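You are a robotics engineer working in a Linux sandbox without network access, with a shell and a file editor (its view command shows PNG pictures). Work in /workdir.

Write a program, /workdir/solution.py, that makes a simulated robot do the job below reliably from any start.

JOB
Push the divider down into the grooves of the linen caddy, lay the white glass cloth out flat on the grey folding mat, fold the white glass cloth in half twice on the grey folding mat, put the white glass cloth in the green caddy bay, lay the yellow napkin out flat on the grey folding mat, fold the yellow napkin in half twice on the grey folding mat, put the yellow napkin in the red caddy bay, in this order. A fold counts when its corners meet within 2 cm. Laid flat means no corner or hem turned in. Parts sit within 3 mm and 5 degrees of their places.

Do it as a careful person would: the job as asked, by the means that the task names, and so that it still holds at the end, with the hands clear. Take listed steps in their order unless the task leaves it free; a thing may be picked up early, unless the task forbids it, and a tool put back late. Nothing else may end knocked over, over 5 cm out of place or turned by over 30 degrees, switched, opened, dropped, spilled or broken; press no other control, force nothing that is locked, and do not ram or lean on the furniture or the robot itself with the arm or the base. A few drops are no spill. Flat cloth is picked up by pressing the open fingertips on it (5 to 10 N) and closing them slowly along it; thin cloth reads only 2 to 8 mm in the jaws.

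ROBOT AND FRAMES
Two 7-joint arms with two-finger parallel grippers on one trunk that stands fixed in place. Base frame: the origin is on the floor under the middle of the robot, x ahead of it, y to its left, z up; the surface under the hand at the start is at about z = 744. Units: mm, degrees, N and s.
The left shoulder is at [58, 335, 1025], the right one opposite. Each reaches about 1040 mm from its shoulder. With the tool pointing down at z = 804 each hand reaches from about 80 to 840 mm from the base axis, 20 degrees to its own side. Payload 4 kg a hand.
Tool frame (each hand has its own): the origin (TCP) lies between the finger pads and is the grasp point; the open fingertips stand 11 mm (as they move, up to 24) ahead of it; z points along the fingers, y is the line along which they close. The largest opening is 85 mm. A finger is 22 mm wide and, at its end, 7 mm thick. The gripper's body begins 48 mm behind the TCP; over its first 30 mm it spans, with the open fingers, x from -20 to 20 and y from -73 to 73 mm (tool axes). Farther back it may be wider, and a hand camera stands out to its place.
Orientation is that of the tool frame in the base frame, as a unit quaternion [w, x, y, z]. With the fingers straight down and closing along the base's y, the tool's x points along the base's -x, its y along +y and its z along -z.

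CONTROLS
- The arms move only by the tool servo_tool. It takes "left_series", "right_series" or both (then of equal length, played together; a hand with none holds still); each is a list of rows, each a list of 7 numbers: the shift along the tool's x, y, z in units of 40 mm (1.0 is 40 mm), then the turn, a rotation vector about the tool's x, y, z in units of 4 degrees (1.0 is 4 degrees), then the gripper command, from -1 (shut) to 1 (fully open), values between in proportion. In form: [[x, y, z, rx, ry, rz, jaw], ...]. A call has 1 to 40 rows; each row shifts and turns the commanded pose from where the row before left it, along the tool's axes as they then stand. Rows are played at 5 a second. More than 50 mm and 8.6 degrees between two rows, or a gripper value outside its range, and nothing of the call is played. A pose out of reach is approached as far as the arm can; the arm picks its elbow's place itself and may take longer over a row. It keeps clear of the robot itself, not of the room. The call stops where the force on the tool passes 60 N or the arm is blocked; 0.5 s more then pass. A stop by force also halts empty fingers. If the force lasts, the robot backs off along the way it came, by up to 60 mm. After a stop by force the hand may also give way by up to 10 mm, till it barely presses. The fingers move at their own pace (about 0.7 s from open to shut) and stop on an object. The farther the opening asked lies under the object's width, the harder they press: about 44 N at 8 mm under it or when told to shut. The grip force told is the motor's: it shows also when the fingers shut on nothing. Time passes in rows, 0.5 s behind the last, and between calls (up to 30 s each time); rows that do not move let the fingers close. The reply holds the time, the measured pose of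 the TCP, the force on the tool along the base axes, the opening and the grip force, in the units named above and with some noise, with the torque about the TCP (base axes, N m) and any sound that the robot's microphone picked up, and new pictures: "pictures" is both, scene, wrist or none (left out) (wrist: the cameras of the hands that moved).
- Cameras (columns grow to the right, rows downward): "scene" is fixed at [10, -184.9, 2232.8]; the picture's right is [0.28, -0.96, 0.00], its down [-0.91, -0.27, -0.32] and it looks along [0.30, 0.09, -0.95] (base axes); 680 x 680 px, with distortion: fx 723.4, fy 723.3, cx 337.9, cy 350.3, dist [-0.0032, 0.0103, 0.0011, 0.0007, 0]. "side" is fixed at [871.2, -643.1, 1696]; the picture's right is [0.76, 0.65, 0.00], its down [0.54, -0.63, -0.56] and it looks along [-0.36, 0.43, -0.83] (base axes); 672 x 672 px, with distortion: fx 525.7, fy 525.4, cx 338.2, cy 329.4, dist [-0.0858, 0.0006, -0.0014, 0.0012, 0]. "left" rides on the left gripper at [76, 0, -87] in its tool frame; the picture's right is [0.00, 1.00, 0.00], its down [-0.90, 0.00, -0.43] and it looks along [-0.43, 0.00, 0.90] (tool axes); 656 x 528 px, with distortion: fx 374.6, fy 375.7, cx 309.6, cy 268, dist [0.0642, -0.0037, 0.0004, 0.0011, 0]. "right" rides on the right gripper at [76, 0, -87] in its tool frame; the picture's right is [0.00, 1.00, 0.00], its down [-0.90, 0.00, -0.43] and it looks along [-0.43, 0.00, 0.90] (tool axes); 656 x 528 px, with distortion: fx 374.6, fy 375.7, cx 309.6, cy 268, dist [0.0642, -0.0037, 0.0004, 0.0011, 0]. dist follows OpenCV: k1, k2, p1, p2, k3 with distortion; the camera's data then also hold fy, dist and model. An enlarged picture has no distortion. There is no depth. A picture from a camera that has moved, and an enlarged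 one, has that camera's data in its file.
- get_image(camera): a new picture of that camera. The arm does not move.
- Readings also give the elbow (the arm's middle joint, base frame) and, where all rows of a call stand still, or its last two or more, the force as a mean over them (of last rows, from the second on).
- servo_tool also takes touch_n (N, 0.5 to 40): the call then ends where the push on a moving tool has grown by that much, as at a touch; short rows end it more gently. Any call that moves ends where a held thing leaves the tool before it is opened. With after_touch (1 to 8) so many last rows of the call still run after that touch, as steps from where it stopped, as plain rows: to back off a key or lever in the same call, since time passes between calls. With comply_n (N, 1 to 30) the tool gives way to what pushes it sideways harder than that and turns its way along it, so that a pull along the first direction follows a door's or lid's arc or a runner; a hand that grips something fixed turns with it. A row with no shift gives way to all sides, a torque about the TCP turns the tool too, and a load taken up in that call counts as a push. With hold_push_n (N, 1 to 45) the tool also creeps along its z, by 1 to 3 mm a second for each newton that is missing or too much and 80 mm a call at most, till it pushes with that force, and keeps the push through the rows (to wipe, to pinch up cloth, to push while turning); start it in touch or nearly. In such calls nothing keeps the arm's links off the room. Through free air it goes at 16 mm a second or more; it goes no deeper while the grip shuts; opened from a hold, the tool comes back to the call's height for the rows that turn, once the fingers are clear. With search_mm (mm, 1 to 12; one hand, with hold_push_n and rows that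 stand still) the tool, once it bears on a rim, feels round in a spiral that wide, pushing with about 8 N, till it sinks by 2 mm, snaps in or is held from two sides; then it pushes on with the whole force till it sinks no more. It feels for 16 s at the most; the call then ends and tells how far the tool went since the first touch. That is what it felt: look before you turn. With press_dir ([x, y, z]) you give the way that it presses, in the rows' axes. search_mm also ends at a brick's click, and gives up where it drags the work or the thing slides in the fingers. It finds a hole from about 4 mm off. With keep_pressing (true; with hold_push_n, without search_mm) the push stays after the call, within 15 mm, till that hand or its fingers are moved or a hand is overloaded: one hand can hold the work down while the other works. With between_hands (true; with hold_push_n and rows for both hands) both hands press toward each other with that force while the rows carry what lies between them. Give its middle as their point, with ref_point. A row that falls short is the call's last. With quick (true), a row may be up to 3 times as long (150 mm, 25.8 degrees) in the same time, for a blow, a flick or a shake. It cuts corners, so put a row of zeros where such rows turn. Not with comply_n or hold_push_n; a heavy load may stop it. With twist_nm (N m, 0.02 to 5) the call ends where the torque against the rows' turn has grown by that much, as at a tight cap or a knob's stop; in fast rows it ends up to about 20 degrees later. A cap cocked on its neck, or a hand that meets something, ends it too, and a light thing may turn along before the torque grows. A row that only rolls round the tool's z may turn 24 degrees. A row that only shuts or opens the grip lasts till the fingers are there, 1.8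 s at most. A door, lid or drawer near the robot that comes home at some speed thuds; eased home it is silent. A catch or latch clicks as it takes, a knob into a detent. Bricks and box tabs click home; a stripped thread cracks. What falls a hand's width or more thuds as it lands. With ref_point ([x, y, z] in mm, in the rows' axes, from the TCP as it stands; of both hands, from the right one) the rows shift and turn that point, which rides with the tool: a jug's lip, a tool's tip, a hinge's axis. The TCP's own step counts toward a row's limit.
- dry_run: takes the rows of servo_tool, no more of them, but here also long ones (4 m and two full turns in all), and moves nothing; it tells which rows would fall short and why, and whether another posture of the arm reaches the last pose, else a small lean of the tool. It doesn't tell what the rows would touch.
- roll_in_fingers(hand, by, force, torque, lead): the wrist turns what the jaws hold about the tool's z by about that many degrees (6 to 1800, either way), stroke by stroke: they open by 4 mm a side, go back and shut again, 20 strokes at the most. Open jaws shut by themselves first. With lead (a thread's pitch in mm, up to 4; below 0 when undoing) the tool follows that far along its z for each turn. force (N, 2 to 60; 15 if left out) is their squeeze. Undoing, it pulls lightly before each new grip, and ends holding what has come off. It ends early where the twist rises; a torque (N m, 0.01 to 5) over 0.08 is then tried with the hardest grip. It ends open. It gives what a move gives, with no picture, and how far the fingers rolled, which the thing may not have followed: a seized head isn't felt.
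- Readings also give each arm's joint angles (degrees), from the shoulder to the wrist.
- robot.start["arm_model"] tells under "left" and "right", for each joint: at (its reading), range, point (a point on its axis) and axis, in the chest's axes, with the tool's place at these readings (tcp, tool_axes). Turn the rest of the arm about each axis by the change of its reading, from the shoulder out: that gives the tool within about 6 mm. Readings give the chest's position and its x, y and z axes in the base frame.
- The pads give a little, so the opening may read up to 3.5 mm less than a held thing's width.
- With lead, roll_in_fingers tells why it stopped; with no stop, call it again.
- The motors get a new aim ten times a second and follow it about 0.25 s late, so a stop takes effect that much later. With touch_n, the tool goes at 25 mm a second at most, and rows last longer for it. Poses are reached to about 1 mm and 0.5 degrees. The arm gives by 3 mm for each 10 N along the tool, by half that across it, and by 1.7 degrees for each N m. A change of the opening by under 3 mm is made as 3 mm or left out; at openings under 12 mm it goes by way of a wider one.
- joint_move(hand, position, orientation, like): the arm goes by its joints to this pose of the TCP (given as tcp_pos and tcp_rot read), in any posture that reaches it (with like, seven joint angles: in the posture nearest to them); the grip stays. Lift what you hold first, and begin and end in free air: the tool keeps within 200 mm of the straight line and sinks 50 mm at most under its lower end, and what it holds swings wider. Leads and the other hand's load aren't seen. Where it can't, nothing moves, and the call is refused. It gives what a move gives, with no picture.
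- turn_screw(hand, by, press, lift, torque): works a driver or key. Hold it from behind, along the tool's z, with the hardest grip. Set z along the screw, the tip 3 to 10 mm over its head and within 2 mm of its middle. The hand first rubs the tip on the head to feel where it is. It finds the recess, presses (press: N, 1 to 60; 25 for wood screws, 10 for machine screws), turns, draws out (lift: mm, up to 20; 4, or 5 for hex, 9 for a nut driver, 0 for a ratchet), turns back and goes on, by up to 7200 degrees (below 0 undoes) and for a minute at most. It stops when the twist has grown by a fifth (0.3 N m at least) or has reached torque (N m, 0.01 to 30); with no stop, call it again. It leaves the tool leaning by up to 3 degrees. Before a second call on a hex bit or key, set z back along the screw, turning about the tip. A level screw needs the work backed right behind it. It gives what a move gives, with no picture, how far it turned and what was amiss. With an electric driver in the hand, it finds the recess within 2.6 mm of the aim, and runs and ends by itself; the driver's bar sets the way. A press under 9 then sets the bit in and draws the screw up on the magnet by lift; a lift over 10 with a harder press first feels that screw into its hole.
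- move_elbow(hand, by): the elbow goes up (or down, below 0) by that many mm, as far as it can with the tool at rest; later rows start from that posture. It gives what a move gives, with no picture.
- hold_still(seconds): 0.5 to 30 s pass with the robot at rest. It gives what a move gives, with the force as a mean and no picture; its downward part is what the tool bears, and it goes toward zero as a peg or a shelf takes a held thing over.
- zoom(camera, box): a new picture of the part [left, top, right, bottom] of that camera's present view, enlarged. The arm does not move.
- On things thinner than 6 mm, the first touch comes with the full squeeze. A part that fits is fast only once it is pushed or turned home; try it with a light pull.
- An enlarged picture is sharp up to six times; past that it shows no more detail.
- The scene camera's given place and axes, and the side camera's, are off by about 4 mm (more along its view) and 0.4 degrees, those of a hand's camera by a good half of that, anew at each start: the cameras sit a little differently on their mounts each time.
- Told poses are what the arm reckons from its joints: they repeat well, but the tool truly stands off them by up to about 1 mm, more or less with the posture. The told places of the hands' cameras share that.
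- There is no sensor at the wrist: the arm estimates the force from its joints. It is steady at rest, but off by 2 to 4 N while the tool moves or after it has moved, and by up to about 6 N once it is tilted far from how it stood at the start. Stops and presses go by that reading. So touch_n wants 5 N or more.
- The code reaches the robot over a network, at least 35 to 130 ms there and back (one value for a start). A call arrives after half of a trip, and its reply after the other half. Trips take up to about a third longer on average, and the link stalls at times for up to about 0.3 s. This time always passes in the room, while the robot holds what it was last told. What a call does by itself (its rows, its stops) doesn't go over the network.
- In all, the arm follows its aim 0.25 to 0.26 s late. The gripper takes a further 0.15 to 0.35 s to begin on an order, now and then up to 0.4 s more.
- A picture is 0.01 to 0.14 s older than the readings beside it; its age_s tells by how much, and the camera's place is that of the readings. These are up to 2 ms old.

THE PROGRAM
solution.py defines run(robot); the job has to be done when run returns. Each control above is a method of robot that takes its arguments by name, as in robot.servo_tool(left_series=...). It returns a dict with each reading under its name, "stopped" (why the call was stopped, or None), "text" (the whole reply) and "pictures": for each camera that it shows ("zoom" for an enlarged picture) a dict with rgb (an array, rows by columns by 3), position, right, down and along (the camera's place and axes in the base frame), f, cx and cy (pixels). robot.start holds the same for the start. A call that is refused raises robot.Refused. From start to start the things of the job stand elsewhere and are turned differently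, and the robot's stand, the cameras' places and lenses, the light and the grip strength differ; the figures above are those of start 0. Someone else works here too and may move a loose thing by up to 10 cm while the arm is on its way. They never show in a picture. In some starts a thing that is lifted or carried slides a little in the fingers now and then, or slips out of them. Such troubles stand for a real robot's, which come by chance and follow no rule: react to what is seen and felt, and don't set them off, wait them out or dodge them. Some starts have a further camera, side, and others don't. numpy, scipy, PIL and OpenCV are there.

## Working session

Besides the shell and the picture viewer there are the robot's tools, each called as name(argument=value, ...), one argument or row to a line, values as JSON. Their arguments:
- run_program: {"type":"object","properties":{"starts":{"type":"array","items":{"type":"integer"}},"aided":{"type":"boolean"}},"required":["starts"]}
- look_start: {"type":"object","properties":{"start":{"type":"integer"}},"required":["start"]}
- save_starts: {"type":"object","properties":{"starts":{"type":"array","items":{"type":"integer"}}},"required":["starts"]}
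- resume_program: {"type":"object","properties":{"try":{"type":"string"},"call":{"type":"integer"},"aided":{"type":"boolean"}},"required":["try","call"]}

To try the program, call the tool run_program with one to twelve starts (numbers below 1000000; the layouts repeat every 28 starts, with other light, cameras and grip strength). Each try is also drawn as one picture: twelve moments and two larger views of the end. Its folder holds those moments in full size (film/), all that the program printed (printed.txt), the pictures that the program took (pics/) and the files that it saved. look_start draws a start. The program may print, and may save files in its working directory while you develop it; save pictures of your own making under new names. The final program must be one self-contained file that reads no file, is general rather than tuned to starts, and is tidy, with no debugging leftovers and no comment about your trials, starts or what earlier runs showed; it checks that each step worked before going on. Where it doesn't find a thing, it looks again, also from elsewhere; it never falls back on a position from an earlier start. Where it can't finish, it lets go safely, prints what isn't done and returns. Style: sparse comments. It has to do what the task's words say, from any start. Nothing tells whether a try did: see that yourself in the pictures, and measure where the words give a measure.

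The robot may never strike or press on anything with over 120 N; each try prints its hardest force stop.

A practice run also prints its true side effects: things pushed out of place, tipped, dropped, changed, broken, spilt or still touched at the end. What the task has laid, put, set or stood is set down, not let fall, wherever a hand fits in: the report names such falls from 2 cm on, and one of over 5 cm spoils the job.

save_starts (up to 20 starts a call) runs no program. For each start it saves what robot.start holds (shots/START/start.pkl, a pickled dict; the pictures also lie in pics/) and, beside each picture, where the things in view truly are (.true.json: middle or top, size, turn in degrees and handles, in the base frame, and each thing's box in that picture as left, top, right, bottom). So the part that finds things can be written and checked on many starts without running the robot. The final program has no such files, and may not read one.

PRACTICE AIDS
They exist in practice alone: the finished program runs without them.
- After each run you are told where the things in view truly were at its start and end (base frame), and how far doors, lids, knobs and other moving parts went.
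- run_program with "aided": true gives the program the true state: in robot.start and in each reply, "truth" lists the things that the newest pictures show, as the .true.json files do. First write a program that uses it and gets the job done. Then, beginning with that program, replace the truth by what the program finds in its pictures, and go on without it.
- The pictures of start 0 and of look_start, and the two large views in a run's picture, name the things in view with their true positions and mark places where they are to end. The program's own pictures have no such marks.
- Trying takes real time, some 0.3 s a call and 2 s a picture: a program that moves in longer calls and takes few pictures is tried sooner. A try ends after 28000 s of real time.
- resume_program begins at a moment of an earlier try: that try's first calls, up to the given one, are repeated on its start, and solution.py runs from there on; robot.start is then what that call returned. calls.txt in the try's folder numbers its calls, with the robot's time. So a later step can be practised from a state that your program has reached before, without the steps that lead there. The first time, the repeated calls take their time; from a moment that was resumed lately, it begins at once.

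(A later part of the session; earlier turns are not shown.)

run_program(
  starts=[11,39,67,95,123,151,179,207,235,263,291,319],
  aided=true,
)

```text
start 11: the program ran to its end; ended at 61 s after 32 calls; force stops 0; side effects: none; picture: runs/053_start11/film.png
truly, at the start (base frame, mm): linen caddy middle [528.0, -486.0, 761.0], turned -80.0 degrees; divider middle [715.0, -19.0, 781.0], turned -75.0 degrees; white glass cloth middle [453.0, 321.0, 741.0], its own corners [[297.0, 499.0, 741.0], [320.0, 139.0, 741.0], [600.0, 148.0, 741.0], [576.0, 509.0, 741.0]], 100% lying open; grey folding mat top [485.0, -95.0, 744.0], turned -90.0 degrees; green caddy bay top [429.0, -503.0, 747.0], turned -80.0 degrees; yellow napkin middle [661.0, 326.0, 740.0], its own corners [[515.0, 493.0, 741.0], [495.0, 192.0, 741.0], [798.0, 166.0, 741.0], [817.0, 468.0, 742.0]], 100% lying open; red caddy bay top [626.0, -469.0, 747.0], turned -80.0 degrees; slotted rest middle [715.0, -19.0, 752.0], turned -75.0 degrees
truly, at the end (base frame, mm): linen caddy middle [528.0, -486.0, 761.0], turned -80.0 degrees; divider middle [715.0, -19.0, 781.0], turned -75.0 degrees; white glass cloth middle [455.0, 334.0, 742.0], its own corners [[301.0, 510.0, 741.0], [336.0, 150.0, 741.0], [593.0, 165.0, 742.0], [566.0, 519.0, 741.0]], 97% lying open; grey folding mat top [485.0, -95.0, 744.0], turned -90.0 degrees; green caddy bay top [429.0, -503.0, 747.0], turned -80.0 degrees; yellow napkin middle [660.0, 326.0, 740.0], its own corners [[515.0, 493.0, 741.0], [498.0, 191.0, 740.0], [796.0, 165.0, 741.0], [817.0, 468.0, 742.0]], 100% lying open; red caddy bay top [626.0, -469.0, 747.0], turned -80.0 degrees; slotted rest middle [715.0, -19.0, 752.0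], turned -75.0 degrees

start 39: the program ran to its end; ended at 57 s after 32 calls; force stops 0; side effects: none; picture: runs/053_start39/film.png
truly, at the start (base frame, mm): linen caddy middle [528.0, -486.0, 761.0], turned -80.0 degrees; divider middle [715.0, -19.0, 781.0], turned -75.0 degrees; white glass cloth middle [453.0, 321.0, 741.0], its own corners [[297.0, 499.0, 741.0], [320.0, 139.0, 741.0], [600.0, 148.0, 741.0], [576.0, 509.0, 741.0]], 100% lying open; grey folding mat top [485.0, -95.0, 744.0], turned -90.0 degrees; green caddy bay top [429.0, -503.0, 747.0], turned -80.0 degrees; yellow napkin middle [661.0, 326.0, 740.0], its own corners [[515.0, 493.0, 741.0], [495.0, 192.0, 741.0], [798.0, 166.0, 741.0], [817.0, 468.0, 742.0]], 100% lying open; red caddy bay top [626.0, -469.0, 747.0], turned -80.0 degrees; slotted rest middle [715.0, -19.0, 752.0], turned -75.0 degrees
truly, at the end (base frame, mm): linen caddy middle [528.0, -486.0, 761.0], turned -80.0 degrees; divider middle [715.0, -19.0, 781.0], turned -75.0 degrees; white glass cloth middle [455.0, 332.0, 742.0], its own corners [[301.0, 505.0, 741.0], [335.0, 149.0, 741.0], [599.0, 164.0, 742.0], [555.0, 520.0, 741.0]], 97% lying open; grey folding mat top [485.0, -95.0, 744.0], turned -90.0 degrees; green caddy bay top [429.0, -503.0, 747.0], turned -80.0 degrees; yellow napkin middle [660.0, 324.0, 740.0], its own corners [[513.0, 489.0, 741.0], [498.0, 187.0, 740.0], [798.0, 165.0, 741.0], [816.0, 467.0, 742.0]], 100% lying open; red caddy bay top [626.0, -469.0, 747.0], turned -80.0 degrees; slotted rest middle [715.0, -19.0, 752.0], turned -75.0 degrees

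start 67: the program ran to its end; ended at 52 s after 31 calls; force stops 0; side effects: none; picture: runs/053_start67/film.png
truly, at the start (base frame, mm): linen caddy middle [528.0, -486.0, 761.0], turned -80.0 degrees; divider middle [715.0, -19.0, 781.0], turned -75.0 degrees; white glass cloth middle [453.0, 321.0, 741.0], its own corners [[297.0, 499.0, 741.0], [320.0, 139.0, 741.0], [600.0, 148.0, 741.0], [576.0, 509.0, 741.0]], 100% lying open; grey folding mat top [485.0, -95.0, 744.0], turned -90.0 degrees; green caddy bay top [429.0, -503.0, 747.0], turned -80.0 degrees; yellow napkin middle [661.0, 326.0, 740.0], its own corners [[515.0, 493.0, 741.0], [495.0, 192.0, 741.0], [798.0, 166.0, 741.0], [817.0, 468.0, 742.0]], 100% lying open; red caddy bay top [626.0, -469.0, 747.0], turned -80.0 degrees; slotted rest middle [715.0, -19.0, 752.0], turned -75.0 degrees
truly, at the end (base frame, mm): linen caddy middle [528.0, -486.0, 761.0], turned -80.0 degrees; divider middle [715.0, -19.0, 781.0], turned -75.0 degrees; white glass cloth middle [454.0, 335.0, 742.0], its own corners [[302.0, 512.0, 741.0], [332.0, 152.0, 741.0], [594.0, 164.0, 742.0], [564.0, 520.0, 741.0]], 97% lying open; grey folding mat top [485.0, -95.0, 744.0], turned -90.0 degrees; green caddy bay top [429.0, -503.0, 747.0], turned -80.0 degrees; yellow napkin middle [660.0, 325.0, 740.0], its own corners [[514.0, 490.0, 741.0], [499.0, 188.0, 741.0], [797.0, 165.0, 741.0], [816.0, 468.0, 742.0]], 100% lying open; red caddy bay top [626.0, -469.0, 747.0], turned -80.0 degrees; slotted rest middle [715.0, -19.0, 752.0], turned -75.0 degrees

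start 95: the program ran to its end; ended at 55 s after 31 calls; force stops 0; side effects: none; picture: runs/053_start95/film.png
truly, at the start (base frame, mm): linen caddy middle [528.0, -486.0, 761.0], turned -80.0 degrees; divider middle [715.0, -19.0, 781.0], turned -75.0 degrees; white glass cloth middle [453.0, 321.0, 741.0], its own corners [[297.0, 499.0, 741.0], [320.0, 139.0, 741.0], [600.0, 148.0, 741.0], [576.0, 509.0, 741.0]], 100% lying open; grey folding mat top [485.0, -95.0, 744.0], turned -90.0 degrees; green caddy bay top [429.0, -503.0, 747.0], turned -80.0 degrees; yellow napkin middle [661.0, 326.0, 740.0], its own corners [[515.0, 493.0, 741.0], [495.0, 192.0, 741.0], [798.0, 166.0, 741.0], [817.0, 468.0, 742.0]], 100% lying open; red caddy bay top [626.0, -469.0, 747.0], turned -80.0 degrees; slotted rest middle [715.0, -19.0, 752.0], turned -75.0 degrees
truly, at the end (base frame, mm): linen caddy middle [528.0, -486.0, 761.0], turned -80.0 degrees; divider middle [715.0, -19.0, 781.0], turned -75.0 degrees; white glass cloth middle [455.0, 332.0, 743.0], its own corners [[301.0, 507.0, 741.0], [344.0, 148.0, 741.0], [573.0, 157.0, 744.0], [574.0, 514.0, 741.0]], 95% lying open; grey folding mat top [485.0, -95.0, 744.0], turned -90.0 degrees; green caddy bay top [429.0, -503.0, 747.0], turned -80.0 degrees; yellow napkin middle [660.0, 326.0, 740.0], its own corners [[515.0, 493.0, 741.0], [497.0, 194.0, 740.0], [797.0, 166.0, 741.0], [817.0, 468.0, 742.0]], 100% lying open; red caddy bay top [626.0, -469.0, 747.0], turned -80.0 degrees; slotted rest middle [715.0, -19.0, 752.0], turned -75.0 degrees

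start 123: the program ran to its end; ended at 62 s after 32 calls; force stops 0; side effects: none; picture: runs/053_start123/film.png
truly, at the start (base frame, mm): linen caddy middle [528.0, -486.0, 761.0], turned -80.0 degrees; divider middle [715.0, -19.0, 781.0], turned -75.0 degrees; white glass cloth middle [453.0, 321.0, 741.0], its own corners [[297.0, 499.0, 741.0], [320.0, 139.0, 741.0], [600.0, 148.0, 741.0], [576.0, 509.0, 741.0]], 100% lying open; grey folding mat top [485.0, -95.0, 744.0], turned -90.0 degrees; green caddy bay top [429.0, -503.0, 747.0], turned -80.0 degrees; yellow napkin middle [661.0, 326.0, 740.0], its own corners [[515.0, 493.0, 741.0], [495.0, 192.0, 741.0], [798.0, 166.0, 741.0], [817.0, 468.0, 742.0]], 100% lying open; red caddy bay top [626.0, -469.0, 747.0], turned -80.0 degrees; leaflet middle [864.0, -378.0, 873.0], turned -91.0 degrees; slotted rest middle [715.0, -19.0, 752.0], turned -75.0 degrees
truly, at the end (base frame, mm): linen caddy middle [528.0, -486.0, 761.0], turned -80.0 degrees; divider middle [715.0, -19.0, 781.0], turned -75.0 degrees; white glass cloth middle [456.0, 336.0, 742.0], its own corners [[303.0, 512.0, 741.0], [335.0, 152.0, 741.0], [593.0, 165.0, 743.0], [571.0, 519.0, 741.0]], 97% lying open; grey folding mat top [485.0, -95.0, 744.0], turned -90.0 degrees; green caddy bay top [429.0, -503.0, 747.0], turned -80.0 degrees; yellow napkin middle [660.0, 326.0, 740.0], its own corners [[515.0, 493.0, 741.0], [498.0, 191.0, 740.0], [796.0, 165.0, 741.0], [817.0, 467.0, 742.0]], 100% lying open; red caddy bay top [626.0, -469.0, 747.0], turned -80.0 degrees; slotted rest middle [715.0, -19.0, 752.0], turned -75.0 degrees; leaflet middle [864.0, -378.0, 873.0], turned -91.0 degrees

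start 151: the program ran to its end; ended at 59 s after 32 calls; force stops 0; side effects: none; picture: runs/053_start151/film.png
truly, at the start (base frame, mm): linen caddy middle [528.0, -486.0, 761.0], turned -80.0 degrees; divider middle [715.0, -19.0, 781.0], turned -75.0 degrees; white glass cloth middle [453.0, 321.0, 741.0], its own corners [[297.0, 499.0, 741.0], [320.0, 139.0, 741.0], [600.0, 148.0, 741.0], [576.0, 509.0, 741.0]], 100% lying open; grey folding mat top [485.0, -95.0, 744.0], turned -90.0 degrees; green caddy bay top [429.0, -503.0, 747.0], turned -80.0 degrees; yellow napkin middle [661.0, 326.0, 740.0], its own corners [[515.0, 493.0, 741.0], [495.0, 192.0, 741.0], [798.0, 166.0, 741.0], [817.0, 468.0, 742.0]], 100% lying open; red caddy bay top [626.0, -469.0, 747.0], turned -80.0 degrees; slotted rest middle [715.0, -19.0, 752.0], turned -75.0 degrees; leaflet middle [864.0, -378.0, 873.0], turned -91.0 degrees
truly, at the end (base frame, mm): linen caddy middle [528.0, -486.0, 761.0], turned -80.0 degrees; divider middle [715.0, -19.0, 781.0], turned -75.0 degrees; white glass cloth middle [455.0, 333.0, 742.0], its own corners [[301.0, 510.0, 741.0], [334.0, 150.0, 741.0], [596.0, 162.0, 743.0], [562.0, 520.0, 741.0]], 98% lying open; grey folding mat top [485.0, -95.0, 744.0], turned -90.0 degrees; green caddy bay top [429.0, -503.0, 747.0], turned -80.0 degrees; yellow napkin middle [661.0, 326.0, 740.0], its own corners [[515.0, 492.0, 741.0], [497.0, 190.0, 740.0], [798.0, 166.0, 741.0], [817.0, 468.0, 742.0]], 100% lying open; red caddy bay top [626.0, -469.0, 747.0], turned -80.0 degrees; slotted rest middle [715.0, -19.0, 752.0], turned -75.0 degrees; leaflet middle [864.0, -378.0, 873.0], turned -91.0 degrees

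start 179: the program ran to its end; ended at 56 s after 31 calls; force stops 0; side effects: none; picture: runs/053_start179/film.png
truly, at the start (base frame, mm): linen caddy middle [528.0, -486.0, 761.0], turned -80.0 degrees; divider middle [715.0, -20.0, 781.0], turned -75.0 degrees; white glass cloth middle [453.0, 321.0, 741.0], its own corners [[297.0, 499.0, 741.0], [320.0, 139.0, 741.0], [600.0, 148.0, 741.0], [576.0, 508.0, 741.0]], 100% lying open; grey folding mat top [485.0, -95.0, 744.0], turned -90.0 degrees; green caddy bay top [429.0, -503.0, 747.0], turned -80.0 degrees; yellow napkin middle [661.0, 326.0, 740.0], its own corners [[515.0, 493.0, 741.0], [495.0, 191.0, 741.0], [798.0, 166.0, 741.0], [817.0, 467.0, 742.0]], 100% lying open; red caddy bay top [626.0, -469.0, 747.0], turned -80.0 degrees; slotted rest middle [715.0, -20.0, 752.0], turned -75.0 degrees; leaflet middle [864.0, -379.0, 873.0], turned -91.0 degrees
truly, at the end (base frame, mm): linen caddy middle [528.0, -486.0, 761.0], turned -80.0 degrees; divider middle [715.0, -20.0, 781.0], turned -75.0 degrees; white glass cloth middle [456.0, 334.0, 742.0], its own corners [[304.0, 510.0, 741.0], [340.0, 150.0, 741.0], [581.0, 160.0, 742.0], [569.0, 517.0, 741.0]], 96% lying open; grey folding mat top [485.0, -95.0, 744.0], turned -90.0 degrees; green caddy bay top [429.0, -503.0, 747.0], turned -80.0 degrees; yellow napkin middle [660.0, 326.0, 740.0], its own corners [[515.0, 493.0, 741.0], [500.0, 192.0, 740.0], [794.0, 165.0, 741.0], [818.0, 466.0, 742.0]], 100% lying open; red caddy bay top [626.0, -469.0, 747.0], turned -80.0 degrees; slotted rest middle [715.0, -20.0, 752.0], turned -75.0 degrees; leaflet middle [864.0, -379.0, 873.0], turned -91.0 degrees

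start 207: the program ran to its end; ended at 51 s after 31 calls; force stops 0; side effects: none; picture: runs/053_start207/film.png
truly, at the start (base frame, mm): linen caddy middle [528.0, -486.0, 761.0], turned -80.0 degrees; divider middle [715.0, -19.0, 781.0], turned -75.0 degrees; white glass cloth middle [453.0, 321.0, 741.0], its own corners [[297.0, 499.0, 741.0], [320.0, 139.0, 741.0], [600.0, 148.0, 741.0], [576.0, 509.0, 741.0]], 100% lying open; grey folding mat top [485.0, -95.0, 744.0], turned -90.0 degrees; green caddy bay top [429.0, -503.0, 747.0], turned -80.0 degrees; yellow napkin middle [661.0, 326.0, 740.0], its own corners [[515.0, 493.0, 741.0], [495.0, 192.0, 741.0], [798.0, 166.0, 741.0], [817.0, 468.0, 742.0]], 100% lying open; red caddy bay top [626.0, -469.0, 747.0], turned -80.0 degrees; slotted rest middle [715.0, -19.0, 752.0], turned -75.0 degrees; leaflet middle [864.0, -378.0, 873.0], turned -91.0 degrees
truly, at the end (base frame, mm): linen caddy middle [528.0, -486.0, 761.0], turned -80.0 degrees; divider middle [715.0, -19.0, 781.0], turned -75.0 degrees; white glass cloth middle [454.0, 332.0, 743.0], its own corners [[306.0, 510.0, 741.0], [333.0, 151.0, 741.0], [576.0, 159.0, 742.0], [570.0, 510.0, 741.0]], 95% lying open; grey folding mat top [485.0, -95.0, 744.0], turned -90.0 degrees; green caddy bay top [429.0, -503.0, 747.0], turned -80.0 degrees; yellow napkin middle [660.0, 324.0, 740.0], its own corners [[512.0, 488.0, 741.0], [502.0, 186.0, 740.0], [799.0, 165.0, 741.0], [815.0, 468.0, 742.0]], 100% lying open; red caddy bay top [626.0, -469.0, 747.0], turned -80.0 degrees; slotted rest middle [715.0, -19.0, 752.0], turned -75.0 degrees; leaflet middle [864.0, -378.0, 873.0], turned -91.0 degrees

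start 235: the program ran to its end; ended at 60 s after 32 calls; force stops 0; side effects: none; picture: runs/053_start235/film.png
truly, at the start (base frame, mm): linen caddy middle [528.0, -486.0, 761.0], turned -80.0 degrees; divider middle [715.0, -19.0, 781.0], turned -75.0 degrees; white glass cloth middle [453.0, 321.0, 741.0], its own corners [[297.0, 499.0, 741.0], [320.0, 139.0, 741.0], [600.0, 148.0, 741.0], [576.0, 509.0, 741.0]], 100% lying open; grey folding mat top [485.0, -95.0, 744.0], turned -90.0 degrees; green caddy bay top [429.0, -503.0, 747.0], turned -80.0 degrees; yellow napkin middle [661.0, 326.0, 740.0], its own corners [[515.0, 493.0, 741.0], [495.0, 192.0, 741.0], [798.0, 166.0, 741.0], [817.0, 468.0, 742.0]], 100% lying open; red caddy bay top [626.0, -469.0, 747.0], turned -80.0 degrees; slotted rest middle [715.0, -19.0, 752.0], turned -75.0 degrees; leaflet middle [864.0, -378.0, 873.0], turned -91.0 degrees
truly, at the end (base frame, mm): linen caddy middle [528.0, -486.0, 761.0], turned -80.0 degrees; divider middle [715.0, -19.0, 781.0], turned -75.0 degrees; white glass cloth middle [455.0, 334.0, 743.0], its own corners [[306.0, 510.0, 741.0], [337.0, 149.0, 741.0], [598.0, 166.0, 743.0], [553.0, 522.0, 741.0]], 96% lying open; grey folding mat top [485.0, -95.0, 744.0], turned -90.0 degrees; green caddy bay top [429.0, -503.0, 747.0], turned -80.0 degrees; yellow napkin middle [661.0, 326.0, 740.0], its own corners [[515.0, 493.0, 741.0], [498.0, 191.0, 740.0], [797.0, 166.0, 741.0], [817.0, 468.0, 742.0]], 100% lying open; red caddy bay top [626.0, -469.0, 747.0], turned -80.0 degrees; slotted rest middle [715.0, -19.0, 752.0], turned -75.0 degrees; leaflet middle [864.0, -378.0, 873.0], turned -91.0 degrees

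start 263: the program ran to its end; ended at 51 s after 32 calls; force stops 0; side effects: none; picture: runs/053_start263/film.png
truly, at the start (base frame, mm): linen caddy middle [528.0, -486.0, 761.0], turned -80.0 degrees; divider middle [715.0, -19.0, 781.0], turned -75.0 degrees; white glass cloth middle [453.0, 321.0, 741.0], its own corners [[297.0, 499.0, 741.0], [320.0, 139.0, 741.0], [600.0, 148.0, 741.0], [576.0, 509.0, 741.0]], 100% lying open; grey folding mat top [485.0, -95.0, 744.0], turned -90.0 degrees; green caddy bay top [429.0, -503.0, 747.0], turned -80.0 degrees; yellow napkin middle [661.0, 326.0, 740.0], its own corners [[515.0, 493.0, 741.0], [495.0, 192.0, 741.0], [798.0, 166.0, 741.0], [817.0, 468.0, 742.0]], 100% lying open; red caddy bay top [626.0, -469.0, 747.0], turned -80.0 degrees; slotted rest middle [715.0, -19.0, 752.0], turned -75.0 degrees
truly, at the end (base frame, mm): linen caddy middle [528.0, -486.0, 761.0], turned -80.0 degrees; divider middle [715.0, -19.0, 781.0], turned -75.0 degrees; white glass cloth middle [455.0, 334.0, 742.0], its own corners [[303.0, 511.0, 741.0], [333.0, 151.0, 741.0], [598.0, 165.0, 742.0], [572.0, 516.0, 741.0]], 98% lying open; grey folding mat top [485.0, -95.0, 744.0], turned -90.0 degrees; green caddy bay top [429.0, -503.0, 747.0], turned -80.0 degrees; yellow napkin middle [660.0, 326.0, 740.0], its own corners [[514.0, 492.0, 741.0], [498.0, 189.0, 741.0], [796.0, 165.0, 741.0], [817.0, 467.0, 742.0]], 100% lying open; red caddy bay top [626.0, -469.0, 747.0], turned -80.0 degrees; slotted rest middle [715.0, -19.0, 752.0], turned -75.0 degrees

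start 291: the program ran to its end; ended at 62 s after 31 calls; force stops 0; side effects: none; picture: runs/053_start291/film.png
truly, at the start (base frame, mm): linen caddy middle [528.0, -486.0, 761.0], turned -80.0 degrees; divider middle [715.0, -19.0, 781.0], turned -75.0 degrees; white glass cloth middle [453.0, 321.0, 741.0], its own corners [[297.0, 499.0, 741.0], [320.0, 139.0, 741.0], [600.0, 148.0, 741.0], [576.0, 509.0, 741.0]], 100% lying open; grey folding mat top [485.0, -95.0, 744.0], turned -90.0 degrees; green caddy bay top [429.0, -503.0, 747.0], turned -80.0 degrees; yellow napkin middle [661.0, 326.0, 740.0], its own corners [[515.0, 493.0, 741.0], [495.0, 192.0, 741.0], [798.0, 166.0, 741.0], [817.0, 468.0, 742.0]], 100% lying open; red caddy bay top [626.0, -469.0, 747.0], turned -80.0 degrees; slotted rest middle [715.0, -19.0, 752.0], turned -75.0 degrees
truly, at the end (base frame, mm): linen caddy middle [528.0, -486.0, 761.0], turned -80.0 degrees; divider middle [715.0, -19.0, 781.0], turned -75.0 degrees; white glass cloth middle [455.0, 335.0, 742.0], its own corners [[302.0, 510.0, 741.0], [335.0, 151.0, 741.0], [598.0, 168.0, 743.0], [572.0, 518.0, 741.0]], 98% lying open; grey folding mat top [485.0, -95.0, 744.0], turned -90.0 degrees; green caddy bay top [429.0, -503.0, 747.0], turned -80.0 degrees; yellow napkin middle [660.0, 326.0, 740.0], its own corners [[515.0, 493.0, 741.0], [498.0, 190.0, 740.0], [796.0, 165.0, 741.0], [817.0, 467.0, 742.0]], 100% lying open; red caddy bay top [626.0, -469.0, 747.0], turned -80.0 degrees; slotted rest middle [715.0, -19.0, 752.0], turned -75.0 degrees

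start 319: the program ran to its end; ended at 82 s after 31 calls; force stops 0; side effects: none; picture: runs/053_start319/film.png
truly, at the start (base frame, mm): linen caddy middle [528.0, -486.0, 761.0], turned -80.0 degrees; divider middle [715.0, -19.0, 781.0], turned -75.0 degrees; white glass cloth middle [453.0, 321.0, 741.0], its own corners [[297.0, 499.0, 741.0], [320.0, 139.0, 741.0], [600.0, 148.0, 741.0], [576.0, 509.0, 741.0]], 100% lying open; grey folding mat top [485.0, -95.0, 744.0], turned -90.0 degrees; green caddy bay top [429.0, -503.0, 747.0], turned -80.0 degrees; yellow napkin middle [661.0, 326.0, 740.0], its own corners [[515.0, 493.0, 741.0], [495.0, 192.0, 741.0], [798.0, 166.0, 741.0], [817.0, 468.0, 742.0]], 100% lying open; red caddy bay top [626.0, -469.0, 747.0], turned -80.0 degrees; slotted rest middle [715.0, -19.0, 752.0], turned -75.0 degrees
truly, at the end (base frame, mm): linen caddy middle [528.0, -486.0, 761.0], turned -80.0 degrees; divider middle [715.0, -19.0, 781.0], turned -75.0 degrees; white glass cloth middle [456.0, 334.0, 742.0], its own corners [[304.0, 511.0, 741.0], [336.0, 151.0, 741.0], [591.0, 163.0, 742.0], [571.0, 517.0, 741.0]], 97% lying open; grey folding mat top [485.0, -95.0, 744.0], turned -90.0 degrees; green caddy bay top [429.0, -503.0, 747.0], turned -80.0 degrees; yellow napkin middle [660.0, 326.0, 740.0], its own corners [[515.0, 493.0, 741.0], [499.0, 191.0, 740.0], [796.0, 165.0, 741.0], [817.0, 467.0, 742.0]], 100% lying open; red caddy bay top [626.0, -469.0, 747.0], turned -80.0 degrees; slotted rest middle [715.0, -19.0, 752.0], turned -75.0 degrees
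```

```bash
cd /workdir; cat runs/053_start*/log.txt | sed 's/^\[[0-9]*\] //' | sort | cut -c1-150
```

```text
['air', 0] [(11.2, 1.6), (10.9, 0.5), (2.0, 40.1), (2.0, 40.2)]
['air', 0] [(11.5, 1.1), (11.2, 1.0), (2.8, 7.0), (2.5, 5.8)]
['air', 0] [(12.4, 1.5), (12.4, 0.8), (2.3, 5.6), (2.3, 6.6)]
['fast'] [(22.0, 0.4), (4.0, 2.7), (2.0, 26.3)]
['fast'] [(22.4, 1.3), (9.1, 33.7), (9.1, 33.1)]
['fast'] [(23.5, 1.4), (1.9, 26.8), (1.9, 26.9)]
['lift', 0] [(12.1, 1.4), (2.4, 3.5), (2.4, 3.1), (2.4, 3.5)]
['lift', 0] [(12.8, 1.3), (2.0, 43.7), (2.0, 43.7), (2.0, 43.9)]
['lift', 0] [(12.9, 1.2), (4.2, 2.4), (4.2, 2.9), (1.9, 23.1)]
['many'] [(11.5, 3.6), (7.2, 24.4), (2.4, 8.1)]
['many'] [(11.9, 1.4), (4.3, 5.9), (2.2, 27.7)]
['many'] [(12.8, 1.7), (1.9, 26.9), (1.9, 26.7)]
['push', 0] [(11.3, 2.2), (2.4, 7.6), (2.4, 7.8), (2.4, 7.7)]
['push', 0] [(11.9, 1.5), (2.9, 2.2), (2.9, 3.1), (2.2, 28.5)]
['push', 0] [(12.4, 1.9), (1.9, 27.0), (1.9, 26.6), (1.9, 26.7)]
['rows'] [(1.9, 31.0), (1.9, 31.3), (1.9, 31.0)]
['rows'] [(5.9, 5.2), (5.9, 5.3), (2.0, 39.9)]
['rows'] [(6.1, 3.3), (6.1, 3.3), (2.1, 25.1)]
[0, 'wait', 0] [(11.2, 1.3), (2.4, 4.5), (2.4, 4.4), (2.4, 4.9), (2.4, 4.9)]
[0, 'wait', 0] [(12.4, 0.7), (2.0, 43.7), (2.0, 43.9), (2.0, 43.4), (2.0, 43.3)]
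[0, 'wait', 0] [(12.5, 0.7), (4.9, 5.0), (4.9, 4.9), (4.9, 4.8), (1.9, 22.5)]
[0, 0, 0] [(10.8, 1.4), (4.0, 5.5), (4.0, 6.2), (4.0, 6.4), (2.0, 26.4)]
[0, 0, 0] [(11.0, 2.9), (2.3, 7.0), (2.3, 6.7), (2.3, 6.6), (2.3, 6.4)]
[0, 0, 0] [(11.9, 2.5), (2.7, 3.6), (2.7, 3.6), (2.7, 3.2), (1.9, 27.2)]
[0, 1.5, 0] [(12.2, 2.1), (4.0, 3.6), (4.0, 2.8), (4.0, 3.3), (2.2, 28.1)]
[0, 1.5, 0] [(12.4, 1.4), (1.9, 27.2), (1.9, 26.9), (1.9, 26.9), (1.9, 27.0)]
[0, 1.5, 0] [(12.5, 1.7), (1.9, 35.9), (1.9, 35.7), (1.9, 36.3), (1.9, 36.4)]
[0, 4, 0] [(11.1, 3.0), (2.4, 4.7), (4.9, 0.0), (1.9, 27.0), (1.9, 27.0)]
[0, 4, 0] [(11.8, 1.9), (2.7, 6.6), (4.9, 0.0), (1.9, 35.5), (1.9, 36.6)]
[0, 4, 0] [(12.0, 0.9), (4.0, 4.5), (3.2, 0.0), (2.0, 26.8), (2.0, 26.8)]
[6, 0] [(10.9, 1.3), (5.3, 3.6), (5.3, 3.0), (2.0, 22.2)]
[6, 0] [(12.8, 1.3), (6.5, 2.7), (2.0, 40.0), (2.0, 39.7)]
[6, 0] [(13.3, 3.3), (11.8, 13.8), (10.6, 22.8), (7.2, 22.8)]
[8, 3, 0] [(12.1, 2.6), (2.5, 5.4), (3.1, 0.9), (1.9, 31.7), (1.9, 31.3)]
[8, 3, 0] [(12.3, 1.6), (8.1, 2.8), (2.5, 9.9), (2.5, 10.6), (2.5, 10.0)]
[8, 3, 0] [(12.4, 1.7), (8.4, 2.7), (2.3, 4.5), (2.3, 4.1), (2.3, 4.1)]
```

```bash
cd /workdir
cat dev/sub.py; grep -h -B1 -A1 "held thing left" runs/04[4-9]_start*/log.txt runs/05[0-2]_start*/log.txt | cut -c1-150 | grep -A1 "held thing" | grep -v "^--" | paste - - | sed 's/stopped in row//; s/the held thing left the tool; the commanded pose is now the measured o//' | cut -c1-200 | head -40
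```

```text
def sub(p, pairs):
    s=open(p).read()
    for a,b in pairs:
        if isinstance(a,tuple):
            i=s.index(a[0]); j=s.index(a[1],i) if a[1] else len(s); s=s[:i]+b+s[j:]
        else:
            assert a in s,a; s=s.replace(a,b)
    open(p,'w').write(s)
[250]   !! 92.2  1 (left hand): ne []	[258] white see [[-182, 164, 1], [-153, -177, 1], [44, -226, 2], [78, 133, 1]] 775.0 0.81 err ([[4, -2], [3, -3], [5, -1], [4, 0]], np.True_) t 100
[1105]   !! 353.4  3 (right hand): ne []	[1115]   pinch [(7.3, 17.2, 748), (1.9, 21.0, 745)]
[1162]   !! 439.0  1 (left hand): ne []	[1243] in24 len 330 gL 19 gR 18 DIFF 2 tip [1, 746] (4.1, 9.6) [0.28, 0.18]
[294]   !! 115.8  5 (right hand): ne []	[294]   hang s [-156, 136, 144, -145] b [49, 38, 35, 45] z [0, 2, 0, 0] [(7.6, 20.2), (0.0, 19.3)]
[270]   !! 113.5  4 (right hand): ne []	[296]   pinch [(1.9, 26.9, 746), (2.7, 7.1, 746)]
[303]   !! 115.0  4 (left hand): ne []	[303]   hang s [-147, 138, 144, -161] b [80, 79, 79, 49] z [0, 2, 0, 0] [(0.0, 17.2), (2.7, 7.3)]
[329]   !! 124.9  3 (right hand): ne []	[329]   hang s [-162, 148, 151, -153] b [36, 51, 53, 30] z [1, 2, 0, 0] [(3.1, 4.8), (0.0, 29.2)]
[273]   !! 120.0  5 (right hand): ne []	[273]   before [(8.9, 0.7), (18.9, 0.7)] [[-1, -2, 4], [-1, 0, 2]]
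[287]   !! 120.4  4 (left hand): ne []	[287]   before [(26.0, 0.3), (17.2, 0.2)] [[0, -2, 1], [2, -1, 2]]
[232]   !! 108.2  5 (right hand): ne []	[232]   before [(10.4, 0.5), (20.2, 0.1)] [[-2, 2, 0], [2, 0, 1]]
[249]   !! 111.4  3 (right hand): ne []	[249]   before [(23.6, 0.6), (32.9, 0.1)] [[0, 1, 2], [1, 2, 1]]
[1188]   !! 359.4  4 (left hand): ne []	[1188]   stopped [(16.4, 0.0), (16.0, 0.5)]
[904]   !! 299.4  3 (right hand): ne []	[904]   stopped [(24.4, 0.4), (36.8, 0.1)]
[498]   !! 180.1  4 (left hand): ne []	[498]   hang s [-147, 133, 148, -149] b [52, 67, 68, 53] z [2, 2, 0, 0] [(0.0, 28.7), (2.6, 5.4)]
```

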